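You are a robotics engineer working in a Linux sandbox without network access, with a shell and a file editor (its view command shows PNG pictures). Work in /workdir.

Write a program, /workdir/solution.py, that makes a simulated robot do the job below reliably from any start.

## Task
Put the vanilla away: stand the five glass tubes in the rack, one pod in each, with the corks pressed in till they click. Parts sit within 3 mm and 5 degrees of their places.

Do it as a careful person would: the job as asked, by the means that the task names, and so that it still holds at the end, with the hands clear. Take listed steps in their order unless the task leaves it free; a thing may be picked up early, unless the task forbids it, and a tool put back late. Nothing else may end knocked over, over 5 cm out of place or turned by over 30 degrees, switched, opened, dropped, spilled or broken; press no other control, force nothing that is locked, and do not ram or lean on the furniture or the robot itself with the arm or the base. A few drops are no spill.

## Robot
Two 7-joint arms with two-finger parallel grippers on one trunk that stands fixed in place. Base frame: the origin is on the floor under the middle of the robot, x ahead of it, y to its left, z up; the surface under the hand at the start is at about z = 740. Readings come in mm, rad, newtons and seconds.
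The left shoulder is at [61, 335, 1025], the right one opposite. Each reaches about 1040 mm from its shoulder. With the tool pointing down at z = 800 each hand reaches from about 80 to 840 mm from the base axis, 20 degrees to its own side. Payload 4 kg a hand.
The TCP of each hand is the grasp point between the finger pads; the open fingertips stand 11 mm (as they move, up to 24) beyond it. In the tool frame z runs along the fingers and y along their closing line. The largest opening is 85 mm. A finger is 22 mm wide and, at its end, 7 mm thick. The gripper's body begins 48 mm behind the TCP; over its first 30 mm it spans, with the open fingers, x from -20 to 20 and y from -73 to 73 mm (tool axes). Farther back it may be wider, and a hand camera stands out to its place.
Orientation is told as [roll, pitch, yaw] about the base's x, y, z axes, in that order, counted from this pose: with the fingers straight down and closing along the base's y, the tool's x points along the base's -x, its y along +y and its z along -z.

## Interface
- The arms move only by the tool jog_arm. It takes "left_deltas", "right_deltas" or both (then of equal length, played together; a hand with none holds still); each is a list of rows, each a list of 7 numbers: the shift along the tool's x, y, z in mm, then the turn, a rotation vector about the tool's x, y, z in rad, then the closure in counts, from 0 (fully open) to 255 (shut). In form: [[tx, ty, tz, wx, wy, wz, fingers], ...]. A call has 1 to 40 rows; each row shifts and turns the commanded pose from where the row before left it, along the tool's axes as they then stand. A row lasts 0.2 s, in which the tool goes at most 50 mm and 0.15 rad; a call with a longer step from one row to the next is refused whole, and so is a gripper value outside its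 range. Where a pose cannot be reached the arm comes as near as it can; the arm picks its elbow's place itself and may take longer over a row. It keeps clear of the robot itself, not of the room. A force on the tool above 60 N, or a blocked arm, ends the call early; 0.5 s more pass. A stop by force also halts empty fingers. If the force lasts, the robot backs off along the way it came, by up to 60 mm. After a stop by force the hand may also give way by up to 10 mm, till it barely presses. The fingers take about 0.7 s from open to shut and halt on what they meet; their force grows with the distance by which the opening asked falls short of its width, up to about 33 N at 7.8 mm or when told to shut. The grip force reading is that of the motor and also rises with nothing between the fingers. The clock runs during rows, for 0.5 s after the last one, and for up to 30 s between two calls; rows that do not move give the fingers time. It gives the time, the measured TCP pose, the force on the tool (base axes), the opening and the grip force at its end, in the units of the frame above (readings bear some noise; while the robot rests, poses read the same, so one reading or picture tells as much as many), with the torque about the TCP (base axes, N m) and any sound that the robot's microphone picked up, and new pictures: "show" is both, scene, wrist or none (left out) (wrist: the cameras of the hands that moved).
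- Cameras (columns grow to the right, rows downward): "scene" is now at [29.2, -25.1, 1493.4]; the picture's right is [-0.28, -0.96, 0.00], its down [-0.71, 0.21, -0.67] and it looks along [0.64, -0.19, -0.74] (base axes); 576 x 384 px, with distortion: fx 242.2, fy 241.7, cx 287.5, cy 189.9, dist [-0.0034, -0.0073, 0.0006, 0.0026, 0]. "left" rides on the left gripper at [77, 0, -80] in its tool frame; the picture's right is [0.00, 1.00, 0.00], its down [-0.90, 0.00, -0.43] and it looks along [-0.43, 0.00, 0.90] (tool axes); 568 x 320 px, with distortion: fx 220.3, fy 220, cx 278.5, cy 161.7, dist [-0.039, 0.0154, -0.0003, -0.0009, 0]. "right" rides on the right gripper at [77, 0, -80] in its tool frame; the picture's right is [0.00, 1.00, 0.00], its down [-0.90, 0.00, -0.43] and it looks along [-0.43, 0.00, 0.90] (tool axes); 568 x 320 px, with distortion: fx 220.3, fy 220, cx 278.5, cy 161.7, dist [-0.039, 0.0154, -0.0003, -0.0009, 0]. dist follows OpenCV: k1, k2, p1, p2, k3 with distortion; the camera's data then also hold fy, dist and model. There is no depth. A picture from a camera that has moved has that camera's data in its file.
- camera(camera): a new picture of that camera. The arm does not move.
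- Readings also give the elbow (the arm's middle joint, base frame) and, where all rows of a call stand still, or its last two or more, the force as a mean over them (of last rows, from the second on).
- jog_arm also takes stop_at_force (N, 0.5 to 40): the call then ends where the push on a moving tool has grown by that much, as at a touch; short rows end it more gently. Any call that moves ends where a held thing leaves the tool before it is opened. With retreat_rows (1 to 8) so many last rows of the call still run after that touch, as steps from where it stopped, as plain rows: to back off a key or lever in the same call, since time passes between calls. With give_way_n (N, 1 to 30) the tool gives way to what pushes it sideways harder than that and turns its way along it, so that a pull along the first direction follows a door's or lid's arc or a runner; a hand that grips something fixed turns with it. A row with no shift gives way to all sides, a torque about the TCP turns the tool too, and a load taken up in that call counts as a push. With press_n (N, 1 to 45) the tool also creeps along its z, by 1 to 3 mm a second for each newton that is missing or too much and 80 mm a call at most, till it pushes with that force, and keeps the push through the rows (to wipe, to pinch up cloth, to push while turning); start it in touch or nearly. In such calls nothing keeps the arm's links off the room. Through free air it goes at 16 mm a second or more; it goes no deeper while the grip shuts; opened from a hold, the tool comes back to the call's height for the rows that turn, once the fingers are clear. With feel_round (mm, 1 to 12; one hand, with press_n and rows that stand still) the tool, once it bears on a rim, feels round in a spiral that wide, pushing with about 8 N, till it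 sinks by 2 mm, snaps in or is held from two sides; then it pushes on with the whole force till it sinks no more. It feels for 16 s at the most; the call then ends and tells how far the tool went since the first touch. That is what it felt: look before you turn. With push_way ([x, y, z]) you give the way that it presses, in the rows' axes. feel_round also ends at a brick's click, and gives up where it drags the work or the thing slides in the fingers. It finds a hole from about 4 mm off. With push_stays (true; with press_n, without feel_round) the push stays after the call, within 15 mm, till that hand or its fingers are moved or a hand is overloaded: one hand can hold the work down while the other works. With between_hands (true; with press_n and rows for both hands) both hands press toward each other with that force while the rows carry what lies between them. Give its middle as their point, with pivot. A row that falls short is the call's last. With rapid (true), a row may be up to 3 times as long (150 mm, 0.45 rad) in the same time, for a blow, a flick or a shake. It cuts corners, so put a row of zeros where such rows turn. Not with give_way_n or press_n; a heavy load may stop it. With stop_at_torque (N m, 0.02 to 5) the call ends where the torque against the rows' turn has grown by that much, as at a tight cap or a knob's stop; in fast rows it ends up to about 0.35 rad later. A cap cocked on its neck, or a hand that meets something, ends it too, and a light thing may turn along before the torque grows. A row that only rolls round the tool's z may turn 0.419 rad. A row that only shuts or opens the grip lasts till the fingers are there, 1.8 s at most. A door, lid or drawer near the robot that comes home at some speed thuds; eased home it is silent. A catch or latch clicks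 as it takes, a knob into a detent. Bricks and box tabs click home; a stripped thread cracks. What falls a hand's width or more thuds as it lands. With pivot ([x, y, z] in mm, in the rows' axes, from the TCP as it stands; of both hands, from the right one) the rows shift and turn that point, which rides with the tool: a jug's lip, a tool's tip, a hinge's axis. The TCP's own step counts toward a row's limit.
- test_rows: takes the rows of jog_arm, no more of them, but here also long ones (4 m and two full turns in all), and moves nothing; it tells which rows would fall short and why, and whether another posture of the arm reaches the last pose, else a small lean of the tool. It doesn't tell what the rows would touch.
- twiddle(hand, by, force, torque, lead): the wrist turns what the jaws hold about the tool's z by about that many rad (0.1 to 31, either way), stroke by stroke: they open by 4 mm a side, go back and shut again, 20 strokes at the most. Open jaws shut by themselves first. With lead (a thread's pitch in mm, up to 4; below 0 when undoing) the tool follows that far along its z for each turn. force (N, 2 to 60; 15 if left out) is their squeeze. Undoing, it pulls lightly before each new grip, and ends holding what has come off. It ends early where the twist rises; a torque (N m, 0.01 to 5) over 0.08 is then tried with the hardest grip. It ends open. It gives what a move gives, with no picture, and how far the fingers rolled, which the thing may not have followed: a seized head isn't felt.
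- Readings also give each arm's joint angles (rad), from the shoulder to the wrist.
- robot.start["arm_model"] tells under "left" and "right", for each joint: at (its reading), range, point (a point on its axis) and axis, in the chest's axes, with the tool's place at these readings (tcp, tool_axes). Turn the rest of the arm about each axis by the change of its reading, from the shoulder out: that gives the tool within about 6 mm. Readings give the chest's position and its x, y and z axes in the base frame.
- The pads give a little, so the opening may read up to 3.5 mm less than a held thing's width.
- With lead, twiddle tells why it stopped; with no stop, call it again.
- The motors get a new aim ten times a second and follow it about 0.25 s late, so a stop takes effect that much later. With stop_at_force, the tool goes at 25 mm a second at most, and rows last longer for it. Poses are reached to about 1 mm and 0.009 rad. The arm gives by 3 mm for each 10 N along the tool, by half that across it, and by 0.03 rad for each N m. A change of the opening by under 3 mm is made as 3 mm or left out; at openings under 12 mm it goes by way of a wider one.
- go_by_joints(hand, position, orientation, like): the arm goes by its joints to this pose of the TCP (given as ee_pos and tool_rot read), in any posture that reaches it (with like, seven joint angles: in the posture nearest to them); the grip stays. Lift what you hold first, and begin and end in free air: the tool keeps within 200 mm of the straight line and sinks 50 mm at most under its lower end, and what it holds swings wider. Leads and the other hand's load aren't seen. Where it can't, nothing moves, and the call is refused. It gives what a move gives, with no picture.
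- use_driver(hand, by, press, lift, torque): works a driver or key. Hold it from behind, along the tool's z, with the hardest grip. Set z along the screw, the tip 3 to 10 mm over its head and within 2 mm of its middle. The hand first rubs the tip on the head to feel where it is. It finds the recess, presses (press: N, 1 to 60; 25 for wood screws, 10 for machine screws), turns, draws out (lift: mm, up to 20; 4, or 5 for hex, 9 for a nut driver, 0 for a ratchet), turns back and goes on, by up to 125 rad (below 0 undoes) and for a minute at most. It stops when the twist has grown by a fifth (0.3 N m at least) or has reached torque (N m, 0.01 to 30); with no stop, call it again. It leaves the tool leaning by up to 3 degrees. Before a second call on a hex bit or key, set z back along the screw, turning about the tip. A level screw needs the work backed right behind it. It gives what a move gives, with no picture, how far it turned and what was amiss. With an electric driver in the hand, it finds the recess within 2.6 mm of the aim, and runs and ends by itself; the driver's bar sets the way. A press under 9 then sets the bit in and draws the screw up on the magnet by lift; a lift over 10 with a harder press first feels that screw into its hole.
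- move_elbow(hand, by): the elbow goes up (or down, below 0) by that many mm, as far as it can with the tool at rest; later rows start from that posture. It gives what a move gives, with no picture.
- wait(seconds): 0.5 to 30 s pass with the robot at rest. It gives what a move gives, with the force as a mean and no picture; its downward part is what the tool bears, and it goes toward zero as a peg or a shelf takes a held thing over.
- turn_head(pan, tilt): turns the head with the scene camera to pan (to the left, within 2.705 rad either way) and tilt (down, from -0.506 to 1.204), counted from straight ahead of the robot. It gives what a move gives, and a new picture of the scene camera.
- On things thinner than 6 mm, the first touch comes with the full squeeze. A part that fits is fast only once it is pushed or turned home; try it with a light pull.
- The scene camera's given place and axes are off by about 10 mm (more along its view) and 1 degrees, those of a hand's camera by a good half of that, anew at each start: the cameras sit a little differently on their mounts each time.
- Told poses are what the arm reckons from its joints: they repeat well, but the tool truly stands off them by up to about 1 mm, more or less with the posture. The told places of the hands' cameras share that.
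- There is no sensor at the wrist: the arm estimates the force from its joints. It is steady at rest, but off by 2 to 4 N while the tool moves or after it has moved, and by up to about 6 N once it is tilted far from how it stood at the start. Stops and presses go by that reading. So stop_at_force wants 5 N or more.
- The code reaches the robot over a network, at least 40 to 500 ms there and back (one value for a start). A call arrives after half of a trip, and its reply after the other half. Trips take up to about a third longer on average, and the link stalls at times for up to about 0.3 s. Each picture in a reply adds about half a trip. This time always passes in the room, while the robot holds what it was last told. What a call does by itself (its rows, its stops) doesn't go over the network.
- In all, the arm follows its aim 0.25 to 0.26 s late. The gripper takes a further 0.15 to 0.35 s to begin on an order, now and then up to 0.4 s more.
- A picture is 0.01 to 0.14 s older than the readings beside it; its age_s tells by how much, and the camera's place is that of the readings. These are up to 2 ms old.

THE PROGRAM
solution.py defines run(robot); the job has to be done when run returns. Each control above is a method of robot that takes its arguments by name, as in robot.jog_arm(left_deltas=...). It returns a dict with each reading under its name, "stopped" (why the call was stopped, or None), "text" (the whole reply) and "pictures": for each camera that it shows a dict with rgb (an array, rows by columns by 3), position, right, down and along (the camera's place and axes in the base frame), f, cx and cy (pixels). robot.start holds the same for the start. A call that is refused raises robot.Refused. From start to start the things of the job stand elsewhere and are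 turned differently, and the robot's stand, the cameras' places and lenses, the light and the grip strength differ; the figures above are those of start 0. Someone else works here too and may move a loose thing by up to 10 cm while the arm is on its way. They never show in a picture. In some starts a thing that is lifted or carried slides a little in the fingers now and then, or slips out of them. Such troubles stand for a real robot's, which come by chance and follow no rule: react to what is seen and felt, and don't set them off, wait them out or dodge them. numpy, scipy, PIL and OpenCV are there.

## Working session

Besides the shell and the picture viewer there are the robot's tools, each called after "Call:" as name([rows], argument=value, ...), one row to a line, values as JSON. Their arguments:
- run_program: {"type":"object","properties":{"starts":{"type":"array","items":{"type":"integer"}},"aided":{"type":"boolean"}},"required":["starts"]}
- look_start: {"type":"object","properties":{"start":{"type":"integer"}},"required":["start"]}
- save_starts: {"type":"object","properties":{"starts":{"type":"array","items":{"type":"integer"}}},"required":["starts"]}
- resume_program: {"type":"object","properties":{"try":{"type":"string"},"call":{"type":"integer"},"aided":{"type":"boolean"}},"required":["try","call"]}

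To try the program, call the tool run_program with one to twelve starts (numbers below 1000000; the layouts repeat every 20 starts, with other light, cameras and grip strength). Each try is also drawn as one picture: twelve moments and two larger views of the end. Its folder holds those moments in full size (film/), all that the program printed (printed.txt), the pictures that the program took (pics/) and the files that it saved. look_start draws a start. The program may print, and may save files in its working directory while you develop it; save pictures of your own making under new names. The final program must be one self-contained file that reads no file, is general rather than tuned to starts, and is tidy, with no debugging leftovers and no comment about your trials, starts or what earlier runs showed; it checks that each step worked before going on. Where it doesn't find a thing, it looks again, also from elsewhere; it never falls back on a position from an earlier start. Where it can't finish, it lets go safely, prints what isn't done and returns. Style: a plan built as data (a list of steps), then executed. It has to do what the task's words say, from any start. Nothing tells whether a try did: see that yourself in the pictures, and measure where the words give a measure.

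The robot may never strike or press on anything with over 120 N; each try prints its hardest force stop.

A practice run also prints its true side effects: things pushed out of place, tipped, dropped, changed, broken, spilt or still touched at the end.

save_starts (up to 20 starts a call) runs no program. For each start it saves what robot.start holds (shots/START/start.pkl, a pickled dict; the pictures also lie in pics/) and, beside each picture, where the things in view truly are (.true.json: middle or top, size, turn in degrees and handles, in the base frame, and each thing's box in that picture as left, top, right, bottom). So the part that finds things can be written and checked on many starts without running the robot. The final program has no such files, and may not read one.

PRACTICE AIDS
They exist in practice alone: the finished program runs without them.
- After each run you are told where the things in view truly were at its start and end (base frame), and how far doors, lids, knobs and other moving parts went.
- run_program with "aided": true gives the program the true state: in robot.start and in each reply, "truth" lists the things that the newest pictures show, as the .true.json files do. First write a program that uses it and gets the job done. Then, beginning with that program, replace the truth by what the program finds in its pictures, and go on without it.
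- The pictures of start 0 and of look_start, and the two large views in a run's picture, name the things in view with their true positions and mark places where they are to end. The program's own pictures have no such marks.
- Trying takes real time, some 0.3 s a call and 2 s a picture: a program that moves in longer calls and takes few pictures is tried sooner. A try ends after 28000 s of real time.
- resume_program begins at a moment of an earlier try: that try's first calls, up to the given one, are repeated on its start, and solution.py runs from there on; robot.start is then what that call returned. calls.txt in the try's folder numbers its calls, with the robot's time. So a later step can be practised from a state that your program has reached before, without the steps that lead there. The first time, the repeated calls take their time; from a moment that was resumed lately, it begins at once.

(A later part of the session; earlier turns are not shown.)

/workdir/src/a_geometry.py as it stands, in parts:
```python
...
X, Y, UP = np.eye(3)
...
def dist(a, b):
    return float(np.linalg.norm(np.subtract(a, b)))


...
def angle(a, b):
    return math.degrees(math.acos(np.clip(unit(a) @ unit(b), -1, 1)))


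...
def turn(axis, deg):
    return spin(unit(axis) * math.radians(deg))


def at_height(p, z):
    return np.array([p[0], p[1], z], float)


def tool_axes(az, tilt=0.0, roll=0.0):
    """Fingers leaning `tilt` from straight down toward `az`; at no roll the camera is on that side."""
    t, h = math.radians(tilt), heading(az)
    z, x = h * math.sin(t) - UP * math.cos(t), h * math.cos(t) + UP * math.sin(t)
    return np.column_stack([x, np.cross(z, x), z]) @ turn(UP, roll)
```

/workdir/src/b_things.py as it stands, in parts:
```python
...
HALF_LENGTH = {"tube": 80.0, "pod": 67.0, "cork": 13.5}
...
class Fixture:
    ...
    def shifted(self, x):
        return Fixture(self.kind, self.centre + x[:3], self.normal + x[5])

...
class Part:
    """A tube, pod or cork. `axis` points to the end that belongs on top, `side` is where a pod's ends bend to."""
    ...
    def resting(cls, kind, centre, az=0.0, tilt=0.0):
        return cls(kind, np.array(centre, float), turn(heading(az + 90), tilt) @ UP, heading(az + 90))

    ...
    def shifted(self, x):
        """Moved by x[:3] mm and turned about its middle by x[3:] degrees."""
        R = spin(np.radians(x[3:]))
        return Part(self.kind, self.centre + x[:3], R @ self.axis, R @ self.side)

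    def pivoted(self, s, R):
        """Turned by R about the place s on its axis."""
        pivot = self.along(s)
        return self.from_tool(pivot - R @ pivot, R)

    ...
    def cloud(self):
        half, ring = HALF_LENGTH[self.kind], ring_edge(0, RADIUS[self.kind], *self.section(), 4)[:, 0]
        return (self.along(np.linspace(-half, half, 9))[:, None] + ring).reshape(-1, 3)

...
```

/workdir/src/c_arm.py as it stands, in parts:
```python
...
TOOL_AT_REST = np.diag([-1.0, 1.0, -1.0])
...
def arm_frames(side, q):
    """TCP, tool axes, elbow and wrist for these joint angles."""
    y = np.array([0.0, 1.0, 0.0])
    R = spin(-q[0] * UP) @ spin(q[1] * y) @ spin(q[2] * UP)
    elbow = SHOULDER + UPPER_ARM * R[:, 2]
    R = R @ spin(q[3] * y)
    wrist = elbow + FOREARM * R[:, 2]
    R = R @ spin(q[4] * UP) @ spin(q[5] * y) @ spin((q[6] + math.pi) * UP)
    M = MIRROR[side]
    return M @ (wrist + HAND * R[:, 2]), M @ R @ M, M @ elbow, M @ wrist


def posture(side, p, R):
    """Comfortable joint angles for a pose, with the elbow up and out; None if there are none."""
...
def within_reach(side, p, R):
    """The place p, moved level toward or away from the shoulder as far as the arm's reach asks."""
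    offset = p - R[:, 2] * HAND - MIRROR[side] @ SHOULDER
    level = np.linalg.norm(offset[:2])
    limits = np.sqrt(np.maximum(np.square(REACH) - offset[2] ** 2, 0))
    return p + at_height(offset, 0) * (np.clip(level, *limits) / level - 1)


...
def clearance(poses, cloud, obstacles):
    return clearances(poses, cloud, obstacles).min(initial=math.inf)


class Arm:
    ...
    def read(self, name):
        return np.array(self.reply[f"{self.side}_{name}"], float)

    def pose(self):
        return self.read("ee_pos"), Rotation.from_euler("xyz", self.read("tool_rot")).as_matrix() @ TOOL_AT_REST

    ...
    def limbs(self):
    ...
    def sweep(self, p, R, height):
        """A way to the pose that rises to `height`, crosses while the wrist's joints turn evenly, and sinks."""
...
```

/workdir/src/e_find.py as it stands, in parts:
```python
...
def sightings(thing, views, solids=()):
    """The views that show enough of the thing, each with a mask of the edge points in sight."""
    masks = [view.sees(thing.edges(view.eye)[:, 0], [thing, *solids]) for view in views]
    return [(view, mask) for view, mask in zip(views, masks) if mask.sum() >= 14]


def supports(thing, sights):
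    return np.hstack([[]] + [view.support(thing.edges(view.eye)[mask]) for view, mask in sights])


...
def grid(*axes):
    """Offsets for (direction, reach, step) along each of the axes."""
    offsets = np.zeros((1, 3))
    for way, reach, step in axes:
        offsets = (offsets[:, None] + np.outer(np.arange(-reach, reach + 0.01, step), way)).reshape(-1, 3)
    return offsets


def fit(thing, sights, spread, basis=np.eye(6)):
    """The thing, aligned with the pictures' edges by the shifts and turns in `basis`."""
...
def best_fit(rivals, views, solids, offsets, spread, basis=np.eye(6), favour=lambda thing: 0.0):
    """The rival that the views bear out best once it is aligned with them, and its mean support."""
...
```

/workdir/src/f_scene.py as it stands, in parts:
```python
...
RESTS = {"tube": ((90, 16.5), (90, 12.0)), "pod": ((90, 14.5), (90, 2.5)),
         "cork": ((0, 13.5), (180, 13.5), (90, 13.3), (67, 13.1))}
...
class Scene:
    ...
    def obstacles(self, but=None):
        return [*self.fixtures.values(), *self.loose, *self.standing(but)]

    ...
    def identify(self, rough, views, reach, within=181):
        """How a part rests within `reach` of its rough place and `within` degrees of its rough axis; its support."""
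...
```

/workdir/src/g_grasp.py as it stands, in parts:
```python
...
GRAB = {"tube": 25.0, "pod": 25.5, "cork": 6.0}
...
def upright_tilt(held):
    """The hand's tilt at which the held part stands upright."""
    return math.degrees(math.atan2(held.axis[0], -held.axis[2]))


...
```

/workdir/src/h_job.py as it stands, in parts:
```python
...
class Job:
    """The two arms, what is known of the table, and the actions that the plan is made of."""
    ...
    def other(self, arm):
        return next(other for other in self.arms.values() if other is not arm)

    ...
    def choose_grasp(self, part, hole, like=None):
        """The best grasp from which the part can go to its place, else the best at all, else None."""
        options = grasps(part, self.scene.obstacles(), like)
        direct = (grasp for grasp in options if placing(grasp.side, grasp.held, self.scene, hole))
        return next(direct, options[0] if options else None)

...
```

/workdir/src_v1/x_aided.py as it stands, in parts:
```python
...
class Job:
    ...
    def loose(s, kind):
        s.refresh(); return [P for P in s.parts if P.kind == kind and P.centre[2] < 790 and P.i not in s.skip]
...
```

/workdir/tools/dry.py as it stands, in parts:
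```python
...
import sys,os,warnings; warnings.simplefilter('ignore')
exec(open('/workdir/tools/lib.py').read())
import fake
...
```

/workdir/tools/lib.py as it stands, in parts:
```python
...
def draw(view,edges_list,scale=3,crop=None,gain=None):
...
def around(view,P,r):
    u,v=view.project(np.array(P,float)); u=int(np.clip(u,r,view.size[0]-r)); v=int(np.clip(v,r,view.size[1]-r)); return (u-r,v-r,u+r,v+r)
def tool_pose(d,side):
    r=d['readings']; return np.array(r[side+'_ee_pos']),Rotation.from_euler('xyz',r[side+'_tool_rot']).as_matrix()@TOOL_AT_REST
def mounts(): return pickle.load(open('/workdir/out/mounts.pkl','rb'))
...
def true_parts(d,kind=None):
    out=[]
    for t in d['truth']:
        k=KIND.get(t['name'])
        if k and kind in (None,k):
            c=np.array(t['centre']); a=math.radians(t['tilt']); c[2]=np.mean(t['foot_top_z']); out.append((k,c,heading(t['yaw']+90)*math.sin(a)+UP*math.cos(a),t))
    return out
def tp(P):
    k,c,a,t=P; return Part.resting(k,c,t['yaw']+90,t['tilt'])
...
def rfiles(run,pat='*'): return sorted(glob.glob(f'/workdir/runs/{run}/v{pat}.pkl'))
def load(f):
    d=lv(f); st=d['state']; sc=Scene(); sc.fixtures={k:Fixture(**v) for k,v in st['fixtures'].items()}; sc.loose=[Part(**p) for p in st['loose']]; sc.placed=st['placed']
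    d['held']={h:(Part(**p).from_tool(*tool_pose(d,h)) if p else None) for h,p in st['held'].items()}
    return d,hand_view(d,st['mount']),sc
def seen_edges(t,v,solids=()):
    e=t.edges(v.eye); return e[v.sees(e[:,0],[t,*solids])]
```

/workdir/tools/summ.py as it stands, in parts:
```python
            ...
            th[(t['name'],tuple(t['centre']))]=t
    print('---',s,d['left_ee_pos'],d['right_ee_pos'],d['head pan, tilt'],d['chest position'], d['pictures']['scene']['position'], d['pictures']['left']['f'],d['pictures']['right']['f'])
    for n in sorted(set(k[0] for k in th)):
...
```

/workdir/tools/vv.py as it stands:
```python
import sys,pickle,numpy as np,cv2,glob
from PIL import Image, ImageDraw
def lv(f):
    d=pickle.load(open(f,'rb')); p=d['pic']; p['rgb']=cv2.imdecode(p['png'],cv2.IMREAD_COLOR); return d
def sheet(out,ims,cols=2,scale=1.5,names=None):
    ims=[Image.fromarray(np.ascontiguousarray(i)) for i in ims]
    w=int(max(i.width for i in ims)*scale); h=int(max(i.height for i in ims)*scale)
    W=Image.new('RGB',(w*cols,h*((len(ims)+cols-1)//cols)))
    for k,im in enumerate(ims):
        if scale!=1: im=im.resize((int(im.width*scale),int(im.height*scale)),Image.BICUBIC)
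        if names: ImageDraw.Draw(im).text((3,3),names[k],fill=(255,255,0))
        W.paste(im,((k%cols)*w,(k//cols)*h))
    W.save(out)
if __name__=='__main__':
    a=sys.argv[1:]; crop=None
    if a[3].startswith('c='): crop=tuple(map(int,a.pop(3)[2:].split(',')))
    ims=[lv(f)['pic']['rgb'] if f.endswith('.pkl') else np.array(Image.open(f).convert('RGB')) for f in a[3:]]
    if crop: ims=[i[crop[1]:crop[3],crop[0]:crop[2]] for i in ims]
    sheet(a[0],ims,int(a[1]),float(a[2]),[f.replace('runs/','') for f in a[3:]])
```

```bash
cd /workdir && echo ==39; grep -E "^  (5[5-9]|6[0-9]) " runs/011_start39/log.txt | cut -c1-170; echo ==31; awk '/^STEP put a pod in tube 5/{f=1} /^STEP put a pod in tube 4/{f=0} f' runs/011_start31/log.txt | tail -32| cut -c1-200; echo ==27;  grep -B14 -A3 "pod met" runs/011_start27/log.txt | cut -c1-200; echo ==30;  grep -B14 -A3 "pod met" runs/011_start30/log.txt | cut -c1-200
```

```text
==39
  55 93.9 jog l calibrate 1 [484.6, -8.8, 876.0] w 85.2 F [1.3, -1.0, 0.0] [-0.07, 0.91, -0.78, 2.38, 0.0, -0.9, 0.7]  
  56 PIC calibrate left
  57 98.4 jog l park 17 [470.4, 429.5, 1029.9] w 85.2 F [1.9, -0.7, 2.2] [-2.44, -0.39, -1.72, 1.79, -0.6, 1.13, 0.88]  
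  58 102.5 jog r calibrate 10 [515.7, -110.4, 979.3] w 85.2 F [0.5, -1.3, -0.4] [-0.22, 0.59, -1.1, 1.66, 0.74, 1.03, -0.72]  
  59 104.2 jog r calibrate 1 [515.7, -109.2, 959.7] w 85.2 F [1.2, 0.3, 0.1] [-0.21, 0.61, -1.07, 1.7, 0.77, 0.99, -0.75]  
  60 105.1 jog r calibrate 1 [515.5, -109.1, 959.6] w 85.2 F [1.4, 0.1, 0.4] [-0.21, 0.61, -1.07, 1.7, 0.77, 0.99, -0.75]  
  61 PIC calibrate right
  62 109.0 jog r calibrate 14 [523.6, -131.2, 960.4] w 85.2 F [0.6, -0.8, 0.0] [-0.49, 0.88, -1.52, 1.78, 1.08, 1.11, 0.83]  
  63 109.9 jog r calibrate 1 [523.9, -131.3, 958.0] w 85.2 F [1.0, -1.5, -0.1] [-0.49, 0.88, -1.52, 1.78, 1.09, 1.1, 0.82]  
  64 110.8 jog r calibrate 1 [523.9, -131.3, 958.0] w 85.2 F [1.0, -1.5, -0.2] [-0.49, 0.88, -1.52, 1.78, 1.09, 1.1, 0.82]  
  65 PIC calibrate right
  66 116.3 jog r calibrate 22 [509.4, -112.1, 958.2] w 85.2 F [-0.6, -0.8, -1.3] [-0.19, 0.46, -0.87, 1.82, 0.56, 0.72, -1.63]  
  67 117.3 jog r calibrate 1 [509.4, -112.4, 958.1] w 85.2 F [-0.1, -1.2, -1.5] [-0.19, 0.46, -0.87, 1.82, 0.56, 0.72, -1.63]  
  68 PIC calibrate right
  69 120.5 jog r park 10 [469.8, -430.9, 1029.9] w 85.2 F [1.7, -0.4, -0.3] [-1.3, 0.38, -1.33, 1.8, 0.42, 1.0, -0.14]  
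==31
  236 396.7 jog r lineup 20 [557.4, 85.3, 1048.2] w 7.8 F [-0.2, 1.5, -4.5] [0.21, 0.77, -0.56, 2.2, 0.14, -1.26, 0.38]  
  237 397.6 jog r lineup 1 [558.2, 85.1, 1032.9] w 7.8 F [0.7, 0.8, -2.6] [0.22, 0.81, -0.54, 2.2, 0.16, -1.3, 0.39]  
  238 403.4 jog l witness 17 [522.6, 240.0, 972.0] w 10.4 F [-2.3, -1.3, -0.7] [-1.07, 0.69, -1.36, 2.04, 0.47, 0.42, 2.02]  
  239 404.4 jog l witness 1 [523.1, 239.8, 971.8] w 10.4 F [-2.1, -1.4, -0.1] [-1.07, 0.7, -1.36, 2.04, 0.47, 0.42, 2.02]  
  240 PIC witness left
  241 405.7 jog r lineup 1 [557.7, 85.6, 1033.5] w 7.8 F [0.2, 1.4, -2.9] [0.22, 0.81, -0.54, 2.2, 0.16, -1.3, 0.39]  
  242 PIC lineup right
FIT follow_rack rack 0.42 [564.7   1.7 740. ]  err [-0.3 -0.3] 0.3
RACK err [-0.   0.1] 0.3
FIT in_hand pod 0.33 [568.   95.4 999. ] tilt 1 err [-0.   0.4 -9. ] 0.4deg foot [-0.1  0.9 -9. ] (tilt 1)
HELD pod ADOPTED prior err [-0.2  0.4  0.4] 0.8deg foot [0.5 0.9 0.4] (tilt 1)
  243 407.2 jog r lineup 1 [557.4, 85.6, 1042.4] w 7.8 F [0.1, 2.0, -2.5] [0.22, 0.78, -0.55, 2.2, 0.15, -1.28, 0.38]  
  244 408.2 jog l witness 1 [523.1, 239.8, 971.8] w 10.4 F [-2.0, -1.6, -0.1] [-1.07, 0.7, -1.36, 2.04, 0.47, 0.42, 2.02]  
  245 409.1 jog l witness 1 [523.1, 239.8, 971.8] w 10.4 F [-2.1, -1.4, -0.2] [-1.07, 0.7, -1.36, 2.04, 0.47, 0.42, 2.02]  
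  246 PIC witness left
  247 410.5 jog r lineup 1 [557.5, 85.5, 1042.7] w 7.8 F [0.1, 2.0, -2.7] [0.22, 0.78, -0.55, 2.2, 0.15, -1.28, 0.38]  
  248 PIC lineup right
FIT follow_rack rack 0.43 [564.7   1.7 740. ]  err [-0.3 -0.3] 0.3
RACK err [-0.2 -0.1] 0.3
FIT in_hand pod 0.42 [ 568.    95.  1005.1] tilt 1 err [  0.    1.  -11.9] 0.4deg foot [  0.2   1.4 -11.9] (tilt 1)
HELD pod ADOPTED prior err [ 0.   1.3 -8.8] 0.6deg foot [ 0.6  1.8 -8.8] (tilt 1)
  249 412.1 jog r lineup 2 [556.3, 85.5, 1045.5] w 7.8 F [0.2, 2.0, -2.6] [0.22, 0.79, -0.55, 2.21, 0.16, -1.3, 0.39]  
  250 413.3 jog r lineup 2 [556.6, 85.1, 1044.3] w 7.8 F [0.0, 1.8, -2.5] [0.21, 0.79, -0.55, 2.2, 0.17, -1.29, 0.38]  
  251 414.4 jog r lineup 2 [555.5, 86.5, 1044.5] w 7.8 F [1.1, 1.3, -3.2] [0.22, 0.79, -0.55, 2.2, 0.17, -1.3, 0.38]  
  252 419.7 jog r insert 12 [554.9, 86.0, 930.2] w 7.8 F [-0.5, 2.3, -1.3] [0.28, 1.11, -0.44, 2.17, 0.28, -1.55, 0.46]  
FEEL insert pod drop 115.6 left 1.3
  253 421.3 jog r insert 1 [554.6, 86.1, 929.9] w 18.1 F [-0.7, 2.8, -0.5] [0.28, 1.11, -0.44, 2.17, 0.28, -1.55, 0.46]  HEARD thud
  254 422.5 jog r insert 2 [515.8, 46.9, 937.9] w 18.1 F [-0.8, 2.7, -2.9] [0.25, 1.1, -0.43, 2.34, 0.32, -1.7, 0.49]  
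  255 423.4 jog l witness 1 [523.2, 238.7, 971.9] w 10.4 F [-1.5, -1.2, -0.3] [-1.07, 0.69, -1.36, 2.04, 0.47, 0.42, 2.02]  
  256 424.4 jog l witness 1 [523.2, 238.7, 971.9] w 10.4 F [-1.3, -1.2, 0.0] [-1.07, 0.69, -1.36, 2.04, 0.47, 0.42, 2.02]  
  257 PIC witness left
DARK 0.54 err [-1.7  3.9 -0. ] 2.0deg foot [-0.   5.6 -0. ] (tilt 2)
==27
  337 551.3 jog l witness 2 [535.5, 149.3, 971.3] w 10.3 F [0.2, -0.9, -0.7] [-0.75, 0.68, -1.16, 1.9, 0.12, 0.48, 2.43]  
  338 552.2 jog l witness 1 [535.2, 149.0, 971.6] w 10.3 F [0.8, -1.3, -0.2] [-0.75, 0.68, -1.16, 1.9, 0.12, 0.48, 2.43]  
  339 PIC witness left
  340 553.4 jog r lineup 1 [530.0, -10.8, 1035.4] w 7.7 F [1.7, 0.0, 2.0] [-0.28, 0.89, -0.8, 2.38, 0.52, -1.21, 0.51]  
  341 PIC lineup right
FIT follow_rack rack 0.43 [549.1  49.8 740. ]  err [0.1 0.8] 0.7
RACK err [0.4 0.7] 0.8
FIT in_hand pod 0.45 [ 540.1   -0.3 1003.7] tilt 1 err [ 1.1  0.7 -6.3] 0.9deg foot [ 2.1  1.  -6.3] (tilt 1)
HELD pod ADOPTED prior err [-0.4  0.6 -0.1] 1.0deg foot [ 0.2  1.6 -0.1] (tilt 1)
  342 554.9 jog r lineup 2 [529.0, -10.9, 1040.7] w 7.7 F [0.9, 0.7, 0.8] [-0.29, 0.88, -0.81, 2.38, 0.51, -1.21, 0.5]  
  343 556.0 jog r lineup 2 [529.9, -9.7, 1038.2] w 7.7 F [0.7, 0.1, 1.7] [-0.28, 0.88, -0.8, 2.38, 0.51, -1.21, 0.51]  
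  344 561.3 jog r insert 11 [530.4, -9.4, 934.5] w 7.7 F [0.8, 0.6, 2.0] [-0.2, 1.21, -0.64, 2.33, 0.67, -1.4, 0.68] stopped in row 11 (right hand): the force on the tool change 
FEEL insert pod drop 109.6 left 5.9
  345 562.8 jog r insert 4 [530.0, -10.4, 1035.8] w 7.7 F [1.3, 0.7, -0.3] [-0.28, 0.89, -0.79, 2.37, 0.54, -1.21, 0.49]  
TROUBLE Setback the pod met something 6 mm above its place
  346 563.7 jog r lineup 1 [528.8, -10.8, 1038.4] w 7.7 F [1.9, 0.4, -0.2] [-0.28, 0.89, -0.79, 2.38, 0.52, -1.22, 0.5]  
  347 565.1 jog l witness 3 [497.4, 143.7, 971.4] w 10.3 F [1.9, -1.4, -1.1] [-0.75, 0.45, -1.13, 2.13, 0.01, 0.22, 2.21]  
  348 566.0 jog l witness 1 [497.4, 143.6, 971.4] w 10.3 F [1.1, -1.5, -1.0] [-0.74, 0.45, -1.13, 2.13, 0.01, 0.22, 2.21]  
==30
  329 PIC witness left
  330 555.9 jog r lineup 1 [536.0, -114.2, 1034.5] w 7.6 F [0.4, -1.9, -1.3] [-0.87, 1.16, -1.16, 2.31, 0.91, -0.67, 0.53]  
  331 PIC lineup right
FIT follow_rack rack 0.48 [541.4 -53.8 740. ]  err [1.4 0.2] -0.3
RACK err [1.3 0.3] -0.3
FIT in_hand pod 0.48 [ 545.4 -102.7 1006.8] tilt 1 err [ 0.4  1.3 -1.2] 0.7deg foot [ 1.3  1.3 -1.2] (tilt 1)
HELD pod kept prior err [-0.9  1.3  0.7] 0.9deg foot [-0.3  2.2  0.7] (tilt 1)
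  332 557.6 jog r lineup 2 [536.0, -114.2, 1034.5] w 7.6 F [0.5, -1.8, -1.3] [-0.87, 1.16, -1.16, 2.31, 0.91, -0.67, 0.53]  
  333 558.8 jog r lineup 2 [537.0, -115.5, 1033.4] w 7.6 F [0.4, -1.6, -0.2] [-0.88, 1.16, -1.15, 2.31, 0.92, -0.67, 0.53]  
  334 560.0 jog r lineup 2 [535.8, -114.3, 1032.4] w 7.6 F [0.0, -0.8, -1.1] [-0.87, 1.16, -1.15, 2.31, 0.91, -0.67, 0.54]  
  335 561.1 jog r lineup 2 [536.7, -115.4, 1032.6] w 7.6 F [1.0, -0.9, -0.9] [-0.88, 1.16, -1.15, 2.31, 0.92, -0.67, 0.53]  
  336 566.4 jog r insert 11 [536.8, -114.1, 933.9] w 7.6 F [1.2, -1.1, 0.1] [-0.81, 1.4, -0.95, 2.27, 1.05, -0.76, 0.7] stopped in row 11 (right hand): the force on the tool change 
FEEL insert pod drop 103.8 left 5.1
  337 568.0 jog r insert 4 [535.8, -114.4, 1030.2] w 7.6 F [-0.3, 0.2, -2.2] [-0.87, 1.17, -1.14, 2.31, 0.92, -0.69, 0.54]  
TROUBLE Setback the pod met something 5 mm above its place
  338 568.9 jog r lineup 1 [536.2, -113.5, 1032.3] w 7.6 F [-0.8, -1.3, -2.2] [-0.87, 1.16, -1.14, 2.31, 0.92, -0.69, 0.54]  
  339 570.7 jog l witness 3 [466.9, 23.5, 972.5] w 9.2 F [-2.0, -1.6, 0.4] [0.76, 0.22, 0.1, 2.15, 0.33, 0.08, 1.18]  
  340 575.0 go_ l witness 0 [466.6, 23.0, 971.8] w 9.2 F [-2.8, -2.4, 0.4] [-0.21, 0.48, -1.18, 2.12, 1.51, 0.54, 0.14]  
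```

```bash
cd /workdir && awk '/^STEP set a cork in tube 2/{f=1} /^STEP press the cork of tube 2/{f=0} f' runs/011_start37/log.txt | grep -v " 1 \[" | cut -c1-180
```

```text
STEP set a cork in tube 2 cpu 86
  411 646.5 jog r take 9 [660.6, -326.9, 918.3] w 38.8 F [1.6, 0.0, -3.0] [-0.08, 0.5, -0.12, 2.03, -0.31, -0.19, 0.33]  
  412 650.1 go_ r take 0 [661.2, -327.2, 918.3] w 38.8 F [1.2, -0.7, -3.4] [-0.55, 0.65, -0.8, 2.01, -1.08, -0.46, 1.28]  
  413 651.2 jog r take 2 [660.4, -326.1, 838.9] w 38.8 F [1.0, -0.1, -3.1] [-0.56, 0.9, -0.84, 2.06, -0.77, -0.68, 1.09]  
  415 PIC take right
FIT look_again cork 0.30 [ 738.2 -416.4  753.4] tilt 180 err [ 0.2 -1.4 -0.1] 0.0deg foot [ 0.2 -1.4 -0.1] (tilt 180)
FIT check cork 0.30 [ 738.2 -416.4  753.4] tilt 180 err [ 0.2 -1.4 -0.1] 0.0deg foot [ 0.2 -1.4 -0.1] (tilt 180)
  416 653.9 jog r take 3 [728.3, -416.6, 835.5] w 38.8 F [0.6, 0.0, -2.1] [-0.63, 0.93, -0.7, 1.8, -0.81, -0.38, 1.28]  
  418 PIC take right
FIT look_again cork 0.25 [ 738.1 -416.3  753.5] tilt 180 err [ 0.1 -1.3  0. ] 0.0deg foot [ 0.1 -1.3  0. ] (tilt 180)
FIT check cork 0.19 [ 738.1 -416.3  753.5] tilt 180 err [ 0.1 -1.3  0. ] 0.0deg foot [ 0.  -1.3  0. ] (tilt 180)
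  419 657.1 jog r closeon 4 [727.7, -416.1, 793.4] w 38.8 F [1.0, 0.3, -2.7] [-0.66, 1.05, -0.75, 1.81, -0.69, -0.48, 1.24]  
  420 658.8 jog r closeon 4 [727.9, -416.0, 765.3] w 38.8 F [0.8, 0.3, -3.0] [-0.66, 1.12, -0.76, 1.8, -0.61, -0.52, 1.21]  
FEEL closeon  drop 28.0 left -0.1
  421 659.8 jog r closeon 2 [727.8, -416.0, 765.5] w 38.8 F [0.8, 0.3, -3.1] [-0.66, 1.12, -0.76, 1.8, -0.61, -0.52, 1.21]  
  423 PIC closeon right
FIT check cork 0.36 [ 737.7 -416.5  753.5] tilt 180 err [-0.3 -1.5  0. ] 0.0deg foot [-0.3 -1.5  0. ] (tilt 180)
  425 663.2 jog r closeon 2 [727.7, -416.3, 815.5] w 26.8 F [1.1, 0.3, -2.5] [-0.65, 0.98, -0.73, 1.81, -0.75, -0.43, 1.26]  
  426 668.8 jog r setdown 18 [444.8, -184.5, 856.1] w 26.8 F [0.0, 0.4, 0.7] [0.06, 0.53, 0.12, 2.03, -0.85, 0.81, -0.86]  
  427 672.9 go_ r setdown 0 [445.4, -184.1, 855.1] w 26.8 F [-0.7, -1.7, 0.2] [-0.61, 0.73, -0.86, 2.01, 0.01, 0.55, -1.68]  
  429 674.9 jog r setdown 3 [445.1, -183.3, 793.7] w 26.8 F [0.3, -0.7, 0.2] [-0.54, 0.85, -0.76, 2.05, 0.05, 0.39, -1.64]  
  430 675.9 jog r setdown 2 [445.2, -184.4, 794.9] w 26.8 F [0.8, -1.3, -0.4] [-0.54, 0.85, -0.76, 2.05, 0.05, 0.4, -1.64]  
  431 678.3 jog r setdown 7 [445.1, -184.5, 769.5] w 26.8 F [0.6, 0.5, 1.0] [-0.52, 0.9, -0.72, 2.05, 0.06, 0.34, -1.62] stopped in row 7 (right hand): the force on the tool change
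FEEL setdown cork drop 28.0 left 2.6
  433 680.9 jog r setdown 3 [444.4, -184.4, 839.1] w 60.4 F [0.3, -0.2, -0.5] [-0.58, 0.74, -0.81, 2.03, -0.02, 0.51, -1.63]  
TROUBLE Setback the cork had to be set down to be taken anew
  434 687.9 jog r witness 31 [487.3, -231.8, 971.3] w 10.0 F [0.2, -0.1, -2.0] [-1.1, 0.93, -1.75, 2.23, 1.37, 0.7, 0.91]  
  436 PIC witness right
FIT shows cork 0.09 [ 549.5 -102.4  920.7] tilt 0 err [-4.5 45.6  1.2] 0.2deg foot [-4.5 45.6  1.2] (tilt 0)
  437 691.5 jog r take 8 [354.7, -170.3, 870.9] w 38.8 F [0.6, -1.3, -0.7] [-0.36, 0.74, -1.31, 2.1, 0.87, 1.02, 0.16]  
  439 PIC take right
FIT look_again cork 0.43 [ 443.4 -186.3  753.1] tilt 67 err [ 1.4 -0.3  0.1] 131.8deg foot [  1.5 -25.    0.5] (tilt 65)
FIT check cork 0.43 [ 443.5 -186.3  753.1] tilt 67 err [ 1.5 -0.3  0.1] 131.8deg foot [  1.6 -25.    0.5] (tilt 65)
  440 694.5 jog r take 3 [443.0, -180.5, 838.3] w 38.8 F [-1.2, -0.3, -0.8] [-0.34, 0.9, -1.2, 1.9, 0.97, 1.08, 0.35]  
  442 PIC take right
FIT look_again cork 0.39 [ 442.9 -186.2  753.5] tilt 67 err [ 0.9 -0.2  0.5] 131.8deg foot [  0.9 -24.8   0.9] (tilt 65)
FIT check cork 0.36 [ 442.7 -186.4  753.5] tilt 67 err [ 0.7 -0.4  0.5] 131.8deg foot [  0.7 -25.    0.9] (tilt 65)
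  443 697.9 jog r closeon 4 [442.0, -180.4, 797.1] w 38.8 F [0.1, -0.8, -0.7] [-0.3, 0.95, -1.11, 1.94, 1.06, 1.0, 0.28]  
  444 698.9 jog r closeon 2 [443.3, -180.7, 798.5] w 38.8 F [0.5, 0.0, 0.4] [-0.3, 0.95, -1.11, 1.93, 1.05, 1.0, 0.28]  
  445 699.9 jog r closeon 2 [443.0, -180.8, 797.4] w 38.8 F [0.0, 0.0, 0.1] [-0.3, 0.95, -1.11, 1.93, 1.05, 1.0, 0.28]  
  446 701.6 jog r closeon 4 [442.1, -180.5, 769.1] w 38.8 F [0.7, 0.4, 0.2] [-0.28, 1.0, -1.06, 1.95, 1.13, 0.95, 0.23]  
FEEL closeon  drop 28.0 left -0.3
  447 702.6 jog r closeon 2 [442.1, -180.6, 769.1] w 38.8 F [0.6, 0.3, 0.3] [-0.28, 1.0, -1.06, 1.95, 1.13, 0.95, 0.23]  
  448 703.6 jog r closeon 2 [443.4, -179.8, 770.2] w 38.8 F [0.5, 0.0, 0.3] [-0.28, 1.0, -1.06, 1.95, 1.12, 0.96, 0.23]  
  449 704.6 jog r closeon 2 [442.1, -181.0, 770.3] w 38.8 F [0.9, -0.6, -0.4] [-0.28, 1.0, -1.06, 1.95, 1.13, 0.95, 0.23]  
  451 PIC closeon right
FIT check cork 0.60 [ 442.6 -186.6  753.6] tilt 67 err [ 0.6 -0.6  0.6] 131.8deg foot [  0.6 -25.2   1. ] (tilt 65)
  453 708.0 jog r closeon 2 [441.9, -181.7, 820.3] w 26.4 F [0.5, -0.5, -0.7] [-0.33, 0.92, -1.16, 1.92, 1.01, 1.04, 0.31]  
  454 712.5 jog l park 19 [471.9, 430.7, 1029.2] w 10.4 F [-0.5, 1.2, 0.6] [-0.29, 0.13, 0.01, 1.81, -0.1, 0.96, 0.35]  
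  455 716.7 go_ l park 0 [470.0, 430.5, 1030.1] w 10.4 F [-0.5, -0.9, 1.0] [-1.3, 0.4, -1.36, 1.79, 0.46, 1.03, -0.19]  
  456 722.5 jog r lineup 21 [538.0, -101.7, 980.0] w 26.4 F [0.4, 0.3, -5.1] [0.46, 0.52, -0.46, 2.36, -0.92, -1.14, 0.41]  
  458 727.5 jog l witness 17 [468.2, 19.1, 971.4] w 10.4 F [-0.9, 0.1, -1.9] [-0.18, 0.56, -1.27, 2.11, 1.55, 0.71, 0.03]  
  460 PIC witness left
  462 PIC lineup right
FIT follow_rack rack 0.40 [546.3 -52.9 740. ]  err [-0.7 -0.9] 0.3
RACK err [ 0.1 -0.7] 0.3
FIT in_hand cork 0.20 [554.5 -99.5 946.3] tilt 3 err [ 2.5 -0.5 -7.7] 5.4deg foot [ 1.2 -0.5 -7.6] (tilt 2)
HELD cork ADOPTED prior err [-0.6 -1.2 -0.6] 1.9deg foot [-1.1 -1.1 -0.6] (tilt 2)
  463 731.8 jog r lineup 7 [539.3, -114.2, 970.2] w 26.4 F [1.5, 0.9, -2.5] [-0.73, 0.88, -1.04, 2.35, 0.48, -0.59, 0.56]  
  466 PIC witness left
  468 PIC lineup right
FIT follow_rack rack 0.40 [546.3 -53.  740. ]  err [-0.7 -1. ] 0.2
RACK err [-0.3 -0.9] 0.3
FIT in_hand cork 0.36 [ 548.7 -103.1  959.9] tilt 2 err [ 0.7 -1.1  0.4] 0.6deg foot [ 0.7 -1.   0.4] (tilt 1)
HELD cork ADOPTED prior err [ 2.6  1.5 -6.7] 1.2deg foot [ 2.3  1.3 -6.7] (tilt 1)
  469 736.9 jog r lineup 7 [536.7, -102.0, 963.9] w 26.4 F [0.3, 0.0, -4.8] [0.43, 0.63, -0.53, 2.39, -0.89, -1.3, 0.36]  
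  472 PIC witness left
  474 PIC lineup right
FIT follow_rack rack 0.40 [546.4 -53.1 740. ]  err [-0.6 -1.1] 0.3
RACK err [-0.4 -1. ] 0.3
FIT in_hand cork 0.23 [ 552.2 -100.3  949.9] tilt 1 err [ 2.2 -0.3 -2.6] 0.2deg foot [ 2.2 -0.3 -2.6] (tilt 1)
HELD cork ADOPTED prior err [ 0.5 -0.4  0.5] 0.9deg foot [ 0.3 -0.4  0.5] (tilt 1)
  475 743.4 jog r lineup 13 [545.1, -114.9, 983.2] w 26.4 F [-0.2, 0.7, -1.2] [-0.92, 1.3, -1.52, 2.01, 0.82, 0.26, 0.56]  
  479 PIC witness left
  481 PIC lineup right
FIT follow_rack rack 0.40 [546.3 -53.  740. ]  err [-0.7 -1. ] 0.3
RACK err [-0.6 -1. ] 0.3
FIT in_hand cork 0.42 [ 549.1 -101.4  955.8] tilt 1 err [ 1.1 -1.4 -0.2] 3.1deg foot [ 0.7 -2.  -0.2] (tilt 2)
HELD cork ADOPTED prior err [ 1.6  0.1 -3. ] 1.8deg foot [ 1.4 -0.2 -3. ] (tilt 2)
  482 751.7 jog r lineup 13 [535.5, -101.7, 983.8] w 26.4 F [0.6, 0.2, -4.2] [0.39, 0.57, -0.59, 2.38, -0.92, -1.26, 0.43]  
  486 PIC witness left
  488 PIC lineup right
FIT follow_rack rack 0.40 [546.3 -53.1 740. ]  err [-0.7 -1.1] 0.3
RACK err [-0.6 -1. ] 0.3
FIT in_hand cork 0.23 [ 552.  -100.9  949.7] tilt 1 err [ 2.  -0.9 -3.8] 0.6deg foot [ 2.1 -0.9 -3.8] (tilt 0)
HELD cork ADOPTED prior err [-0.  -1.1  0. ] 0.1deg foot [-0.  -1.1  0. ] (tilt 0)
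TROUBLE Setback the cork is seen differently at each look
  489 760.6 jog r lineup 13 [543.6, -115.5, 984.0] w 26.4 F [-0.4, 0.1, -1.7] [-0.92, 1.3, -1.52, 2.02, 0.83, 0.25, 0.55]  
  491 764.1 jog l witness 5 [538.4, 45.0, 971.9] w 10.4 F [0.6, 0.6, -1.6] [-0.52, 1.08, -1.63, 1.87, 1.32, 0.82, 1.19]  
  493 PIC witness left
  495 PIC lineup right
FIT follow_rack rack 0.29 [546.5 -51.9 740. ]  err [-0.5  0.1] 0.2
RACK err [-0.6 -0.5] 0.2
FIT in_hand cork 0.45 [ 549.6 -102.6  958. ] tilt 1 err [ 0.6 -1.6  0.5] 1.6deg foot [ 0.4 -1.9  0.4] (tilt 1)
HELD cork ADOPTED prior err [ 1.3  0.6 -4. ] 1.1deg foot [ 1.2  0.3 -4. ] (tilt 1)
  496 769.9 jog r lineup 13 [536.7, -102.1, 983.8] w 26.4 F [0.5, -0.3, -3.9] [0.32, 0.6, -0.68, 2.37, -0.93, -1.31, 0.47]  
  500 PIC witness left
  502 PIC lineup right
FIT follow_rack rack 0.32 [546.4 -52.1 740. ]  err [-0.6 -0.1] 0.1
RACK err [-0.6 -0.3] 0.2
FIT in_hand cork 0.34 [ 550.  -100.3  953.8] tilt 0 err [ 0.  -1.3  1.3] 0.8deg foot [-0.2 -1.2  1.3] (tilt 1)
HELD cork kept prior err [-0.  -1.3  1. ] 1.1deg foot [-0.3 -1.3  1. ] (tilt 1)
  503 774.7 jog r lineup 2 [536.2, -101.4, 963.8] w 26.4 F [0.2, -0.2, -4.4] [0.35, 0.67, -0.65, 2.38, -0.9, -1.37, 0.41]  
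  504 777.1 jog r insert 9 [537.0, -100.7, 931.7] w 26.4 F [-0.3, 0.3, 1.6] [0.39, 0.78, -0.6, 2.4, -0.84, -1.47, 0.33]  
FEEL insert cork drop 36.0 left 3.9
  506 779.7 jog r insert 2 [485.0, -104.8, 957.8] w 35.2 F [0.5, 0.3, -4.1] [0.48, 0.68, -0.67, 2.5, -1.01, -1.49, 0.29]  
```

```bash
cd /workdir && cat > /tmp/v9.py <<'EOF'
exec(open('/workdir/tools/lib.py').read())
f=rfiles('011_start36','0454_*')[0]; d,v,sc=load(f)
T=[tp(P) for P in true_parts(d,'cork') if dist(P[1][:2],(625,-403))<10][0]
part=min(sc.loose,key=lambda p:dist(p.centre,T.centre)); print(part,T)
F,s=sc.identify(part,[v],9); U,su=sc.identify(T,[v],9,30); print(F,s,U,su)
ims=[draw(v,[],6,around(v,T.centre,35))]+[draw(v,[(seen_edges(P,v),(0,255,0))],6,around(v,T.centre,35)) for P in (F,U,T)]
sheet('out/c36.png',ims,4,1)
class Rb:
    start=dict(d['readings']); Refused=ValueError
Rb.start.update({'left_ee_pos':[469.5,430.5,1029.0],'left_tool_rot':Rotation.from_matrix(tool_axes(0,15)@TOOL_AT_REST).as_euler('xyz'),'left_elbow':[150,450,1400]})
J=Job(Rb); J.scene=sc; J.stale=False; sc.loose[sc.loose.index(part)]=F
g=J.choose_grasp(F,2); print(g.side,g.p,g.R, upright_tilt(g.held))
arm=J.arms['right']; arm.opening=39
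p=within_reach('right',g.p+UP*70,g.R); print(p,posture('right',p,g.R),arm.read('joint angles'))
obst=sc.obstacles()+J.other(arm).limbs(); cloud=arm.cloud(39)
for h in np.arange(840,1141,20):
    L=arm.sweep(p,g.R,h)
    if not L: print(h,None); continue
    print(h,[round(clearance(l,cloud,obst),1) for l in L],[len(l) for l in L],min((pl+cloud@ax.T)[:,2].min() for pl,ax in L[1]))
EOF
python /tmp/v9.py
```

```text
Part(kind='cork', centre=array([ 625.06, -403.04,  753.44]), axis=array([0., 0., 1.]), side=array([-0.,  1., -0.])) Part(kind='cork', centre=array([ 625. , -403. ,  753.5]), axis=array([0., 0., 1.]), side=array([ 0.21, -0.98,  0.  ]))
Part(kind='cork', centre=array([ 623.21, -408.11,  753.53]), axis=array([ 0.,  0., -1.]), side=array([-0.,  1.,  0.])) 0.298498518899879 Part(kind='cork', centre=array([ 624.83, -402.86,  753.56]), axis=array([-0.,  0.,  1.]), side=array([ 0.,  1., -0.])) 0.2759594368689987
right [ 629.27 -411.61  767.65] [[ 0.75 -0.5  -0.43]
 [-0.43 -0.87  0.25]
 [-0.5  -0.   -0.87]] 149.99922203867968
[ 625.52 -410.76  837.65] None [-0.46  0.78 -0.85  1.63  0.81  0.87 -0.68]
840 None
860 None
880 None
900 None
920 None
940 None
960 None
980 None
1000 None
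1020 None
1040 None
1060 None
1080 None
1100 None
1120 None
1140 None
```

View /workdir/out/c36.png

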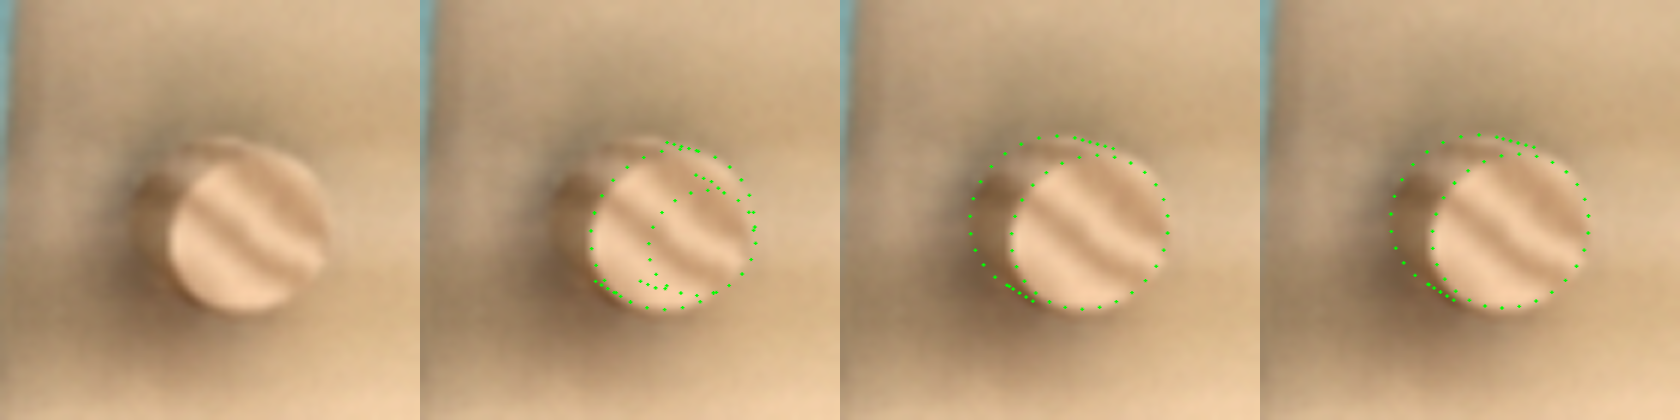

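```bash
cd /workdir && cat > /tmp/v10.py <<'EOF'
exec(open('/workdir/tools/lib.py').read())
rng=np.random.default_rng(0); rows=[]
def score(part,views,sc): 
    s=supports(part,sightings(part,views,[sc.rack])); return (s-0.1).sum(), s.sum()/(len(s)+3)
for run in sorted(glob.glob('/workdir/runs/011_*')):
    run=os.path.basename(run); F=rfiles(run); last=None
    for i,f in enumerate(F):
        if '_lineup_' not in f: continue
        d,v,sc=load(f)
        if d['state']['step']==last: continue
        last=d['state']['step']; side=d['cam']; part=d['held'][side]; pose=tool_pose(d,side); R=pose[1]; views=[v]
        if '_witness_' in F[i-1] and int(f.split('/')[-1][1:5])-int(F[i-1].split('/')[-1][1:5])<=2: views=[load(F[i-1])[1],v]
        T=min(true_parts(d,part.kind),key=lambda P:dist(P[1],part.centre)); ax=T[2]*np.sign(T[2]@part.axis)
        ax=ax if part.kind!='cork' else T[2]
        ferr=lambda P:P.centre-T[1]-(P.axis-ax)*HALF_LENGTH[P.kind]
        for mode in (0,1):
            P=part
            if mode:
                if rng.random()<.5 and part.kind!='cork': P=part.pivoted(GRAB[part.kind],turn(R[:,1],rng.choice([-4,4])))
                else: P=part.shifted(np.r_[R[:,rng.choice([0,2])]*rng.choice([-5,5]),0,0,0])
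            kind=part.kind; spread=[3,0.5,3,0.3,3,2 if kind=='pod' else 0.3]; B=np.kron(np.eye(2),R.T)
            A,sa=best_fit([P.pivoted(GRAB[kind],turn(R[:,1],a)) for a in (-8,-4,0,4,8)],views,[sc.rack],grid((R[:,0],9,1),(R[:,2],7,1)),spread,B)
            L=fit(P,sightings(P,views,[sc.rack]),[.3,.3,.3,.15,.15,.3],B)
            rows.append((run,kind,mode,len(views),ferr(P),ferr(A),ferr(L),score(P,views,sc),score(L,views,sc),score(A,views,sc),A.foot-P.foot))
pickle.dump(rows,open('/tmp/inhand.pkl','wb'))
EOF
time python /tmp/v10.py; cat > /tmp/v11.py <<'EOF'
import pickle,numpy as np
np.set_printoptions(suppress=True,precision=2,linewidth=200)
R=pickle.load(open('/tmp/inhand.pkl','rb')); pc=lambda a:np.percentile(a,[0,5,25,50,75,95,100])
for k in ('tube','pod','cork'):
  for m in (0,1):
    r=[x for x in R if x[1]==k and x[2]==m]; print(k,m,len(r))
    for n,i in (('prior',4),('alt',5),('local',6)): print('   ',n,'xy',pc([np.linalg.norm(x[i][:2]) for x in r]),'z',pc([x[i][2] for x in r]))
    print('    sup prior',pc([x[7][1] for x in r]),'local',pc([x[8][1] for x in r]),'alt',pc([x[9][1] for x in r]))
    print('    gain alt-local',pc([x[9][1]-x[8][1] for x in r]),' move xy',pc([np.linalg.norm(x[10][:2]) for x in r]))
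EOF
python /tmp/v11.py
```

```text
tube 0 60
    prior xy [0.1  0.14 0.4  0.8  1.19 2.15 3.24] z [-0.73 -0.47 -0.13  0.37  0.67  1.31  1.6 ]
    alt xy [0.15 0.21 0.64 0.93 1.39 2.71 3.75] z [-1.1  -0.71 -0.32  0.04  0.54  1.26  1.57]
    local xy [0.13 0.16 0.42 0.73 1.3  2.02 3.11] z [-0.79 -0.61 -0.33 -0.    0.45  1.13  1.39]
    sup prior [0.19 0.21 0.27 0.31 0.35 0.4  0.42] local [0.22 0.29 0.33 0.35 0.38 0.42 0.44] alt [0.31 0.32 0.34 0.36 0.39 0.43 0.44]
    gain alt-local [-0.01 -0.01 -0.    0.    0.01  0.09  0.15]  move xy [0.08 0.15 0.38 0.6  1.03 1.96 2.6 ]
tube 1 60
    prior xy [0.14 0.27 3.16 5.09 6.85 7.96 8.24] z [-4.97 -4.55 -0.25  0.34  0.91  5.38  6.6 ]
    alt xy [0.15 0.23 0.64 0.93 1.39 2.71 3.75] z [-1.1  -0.71 -0.32  0.04  0.54  1.26  1.57]
    local xy [0.16 0.39 3.14 5.06 6.93 7.96 8.25] z [-4.78 -4.53 -0.28  0.43  1.05  5.2   6.39]
    sup prior [0.01 0.06 0.11 0.14 0.17 0.22 0.23] local [0.02 0.07 0.13 0.16 0.2  0.25 0.26] alt [0.31 0.32 0.34 0.36 0.39 0.43 0.44]
    gain alt-local [0.09 0.12 0.16 0.21 0.24 0.3  0.33]  move xy [0.08 0.35 3.93 5.29 6.73 7.82 9.27]
pod 0 60
    prior xy [0.26 0.54 1.02 1.5  1.85 2.22 2.54] z [-1.11 -0.78 -0.23  0.13  0.54  1.71  4.01]
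    alt xy [0.17 0.89 1.47 1.94 2.28 2.93 4.  ] z [-9.14 -8.74 -3.07 -1.86 -1.11 -0.24  1.  ]
    local xy [0.64 0.84 1.28 1.66 1.94 2.25 2.57] z [-1.19 -0.85 -0.3   0.08  0.53  1.69  3.98]
    sup prior [0.12 0.16 0.22 0.31 0.36 0.42 0.43] local [0.18 0.26 0.31 0.35 0.4  0.44 0.48] alt [0.33 0.37 0.42 0.46 0.5  0.57 0.62]
    gain alt-local [-0.   -0.    0.04  0.09  0.16  0.28  0.34]  move xy [0.23 0.49 0.91 1.69 2.31 2.52 2.76]
pod 1 60
    prior xy [0.68 1.06 1.77 4.55 6.69 8.02 8.67] z [-6.1  -5.14 -0.32  0.16  1.01  5.16  6.82]
    alt xy [0.17 0.9  1.47 1.98 2.28 2.94 4.  ] z [-13.98  -9.05  -3.07  -1.81  -1.25  -0.25   1.  ]
    local xy [0.92 1.17 1.92 4.51 6.74 8.05 8.64] z [-6.11 -5.14 -0.33  0.18  0.97  5.12  6.8 ]
    sup prior [0.08 0.11 0.15 0.17 0.23 0.34 0.41] local [0.08 0.13 0.17 0.21 0.27 0.37 0.43] alt [0.33 0.36 0.42 0.47 0.49 0.57 0.61]
    gain alt-local [-0.01  0.03  0.18  0.23  0.31  0.39  0.45]  move xy [0.25 0.82 2.37 5.73 6.46 7.32 7.86]
cork 0 57
    prior xy [0.08 0.17 0.37 0.54 0.87 1.36 1.56] z [-0.97 -0.61 -0.15  0.09  0.64  1.07  2.92]
    alt xy [0.05 0.28 0.47 0.62 1.   1.42 1.75] z [-7.65 -1.21 -0.48 -0.    0.49  1.44  4.9 ]
    local xy [0.11 0.15 0.52 0.72 1.01 1.43 1.55] z [-0.84 -0.48 -0.04  0.26  0.67  1.15  2.69]
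    sup prior [0.04 0.1  0.26 0.35 0.4  0.44 0.45] local [0.06 0.19 0.39 0.43 0.46 0.48 0.51] alt [0.2  0.26 0.43 0.46 0.48 0.5  0.52]
    gain alt-local [-0.06 -0.01  0.01  0.02  0.04  0.15  0.42]  move xy [0.01 0.05 0.15 0.28 0.58 1.21 2.35]
cork 1 57
    prior xy [0.33 0.7  1.2  2.39 4.97 5.59 5.8 ] z [-5.54 -5.18 -4.25  0.6   3.92  5.43  7.52]
    alt xy [0.12 0.27 0.49 0.67 1.06 1.42 1.75] z [-7.65 -1.48 -0.55  0.    0.49  1.11  1.65]
    local xy [0.31 0.75 1.22 2.43 4.99 5.58 5.79] z [-5.54 -5.19 -4.25  0.57  3.94  5.43  7.47]
    sup prior [-0.03 -0.02  0.    0.02  0.03  0.12  0.16] local [-0.03 -0.02  0.    0.01  0.03  0.14  0.18] alt [0.2  0.26 0.43 0.46 0.48 0.5  0.52]
    gain alt-local [0.15 0.26 0.39 0.43 0.46 0.5  0.51]  move xy [0.16 0.22 1.08 1.87 4.96 5.65 6.18]
real	1m3.468s
user	1m3.413s
sys	0m0.631s
```

```bash
cd /workdir && cat > /tmp/v12.py <<'EOF'
exec(open('/workdir/tools/lib.py').read())
out=[]
def sco(P,V,sc):
    s=supports(P,sightings(P,V,[sc.rack])); return (s-0.1).sum()
for run in sorted(glob.glob('/workdir/runs/011_*')):
    run=os.path.basename(run); F=rfiles(run); prev=None
    for i,f in enumerate(F):
        if '_take_' not in f: prev=None; continue
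        d,v,sc=load(f)
        if 'cork' not in d['state']['step']: continue
        V=[v] if prev is None else [prev,v]; prev=prev or v
        p,R=v.pose; Ts=[P for P in true_parts(d,'cork') if P[1][2]<800]
        cands=[q for q in sc.loose if q.kind=='cork']; part=cands[0]
        if not Ts: continue
        T=min(Ts,key=lambda P:dist(P[1],part.centre))
        if dist(T[1],part.centre)>9: continue
        cls=0 if T[3]['tilt']<20 else 180 if T[3]['tilt']>160 else 80
        res={}
        for c in (0,180):
            P,s=sc.identify(Part.resting('cork',part.centre,0,c),V,9,30); res[c]=(sco(P,V,sc),s)
        level=sc.level(part.centre)
        P,s=best_fit([Part.resting('cork',at_height(part.centre,level+h),az,t) for t,h in RESTS['cork'][2:] for az in range(0,360,20)],V,[sc.rack],grid((X,9,1.5),(Y,9,1.5)),[3,3,1,.1,.1,8]); res[80]=(sco(P,V,sc),s)
        out.append((len(V),cls,res[cls][0]-max(r[0] for c,r in res.items() if c!=cls),res[cls][1],max(r[1] for c,r in res.items() if c!=cls),angle(v.eye-part.centre,UP),run,f[-22:]))
for n in (1,2):
    o=sorted([x for x in out if x[0]==n],key=lambda x:x[2]); print(n,len(o),np.percentile([x[2] for x in o],[0,10,50,100]))
    for x in o[:6]+[x for x in o if x[1]]: print('   ',x[1],'margin %.1f sup %.2f rival %.2f view %.0f'%x[2:6],*x[6:])
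EOF
time python /tmp/v12.py
```

```text
1 59 [-3.46 -0.64  4.07 13.44]
    0 margin -3.5 sup 0.28 rival 0.30 view 24 011_start36 6/v0454_take_right.pkl
    0 margin -2.8 sup 0.32 rival 0.32 view 19 011_start31 1/v0463_take_right.pkl
    0 margin -1.6 sup 0.27 rival 0.26 view 25 011_start38 8/v0511_take_right.pkl
    0 margin -1.0 sup 0.33 rival 0.31 view 24 011_start38 8/v0548_take_right.pkl
    0 margin -0.8 sup 0.21 rival 0.20 view 24 011_start39 9/v0472_take_right.pkl
    0 margin -0.8 sup 0.31 rival 0.29 view 24 011_start36 36/v0414_take_left.pkl
    80 margin 5.9 sup 0.27 rival 0.19 view 31 011_start31 1/v0505_take_right.pkl
    180 margin 7.4 sup 0.30 rival 0.21 view 32 011_start37 7/v0415_take_right.pkl
    80 margin 9.4 sup 0.31 rival 0.17 view 33 011_start33 3/v0531_take_right.pkl
    80 margin 13.4 sup 0.33 rival 0.14 view 54 011_start39 9/v0576_take_right.pkl
2 70 [-1.13  5.76 12.79 28.54]
    0 margin -1.1 sup 0.21 rival 0.19 view 17 011_start35 5/v0454_take_right.pkl
    0 margin 4.0 sup 0.21 rival 0.16 view 17 011_start35 5/v0528_take_right.pkl
    0 margin 4.7 sup 0.29 rival 0.22 view 19 011_start34 34/v0394_take_left.pkl
    0 margin 4.9 sup 0.25 rival 0.18 view 17 011_start21 1/v0415_take_right.pkl
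    0 margin 5.2 sup 0.23 rival 0.17 view 17 011_start35 5/v0461_take_right.pkl
    0 margin 5.5 sup 0.30 rival 0.22 view 15 011_start20 0/v0453_take_right.pkl
    180 margin 11.5 sup 0.25 rival 0.18 view 5 011_start37 7/v0418_take_right.pkl
    80 margin 13.5 sup 0.30 rival 0.19 view 25 011_start31 1/v0508_take_right.pkl
    80 margin 21.1 sup 0.29 rival 0.14 view 21 011_start39 9/v0580_take_right.pkl
    80 margin 21.7 sup 0.30 rival 0.13 view 27 011_start33 3/v0534_take_right.pkl
    80 margin 28.5 sup 0.39 rival 0.17 view 26 011_start37 7/v0442_take_right.pkl
real	0m49.944s
user	0m49.854s
sys	0m0.669s
```

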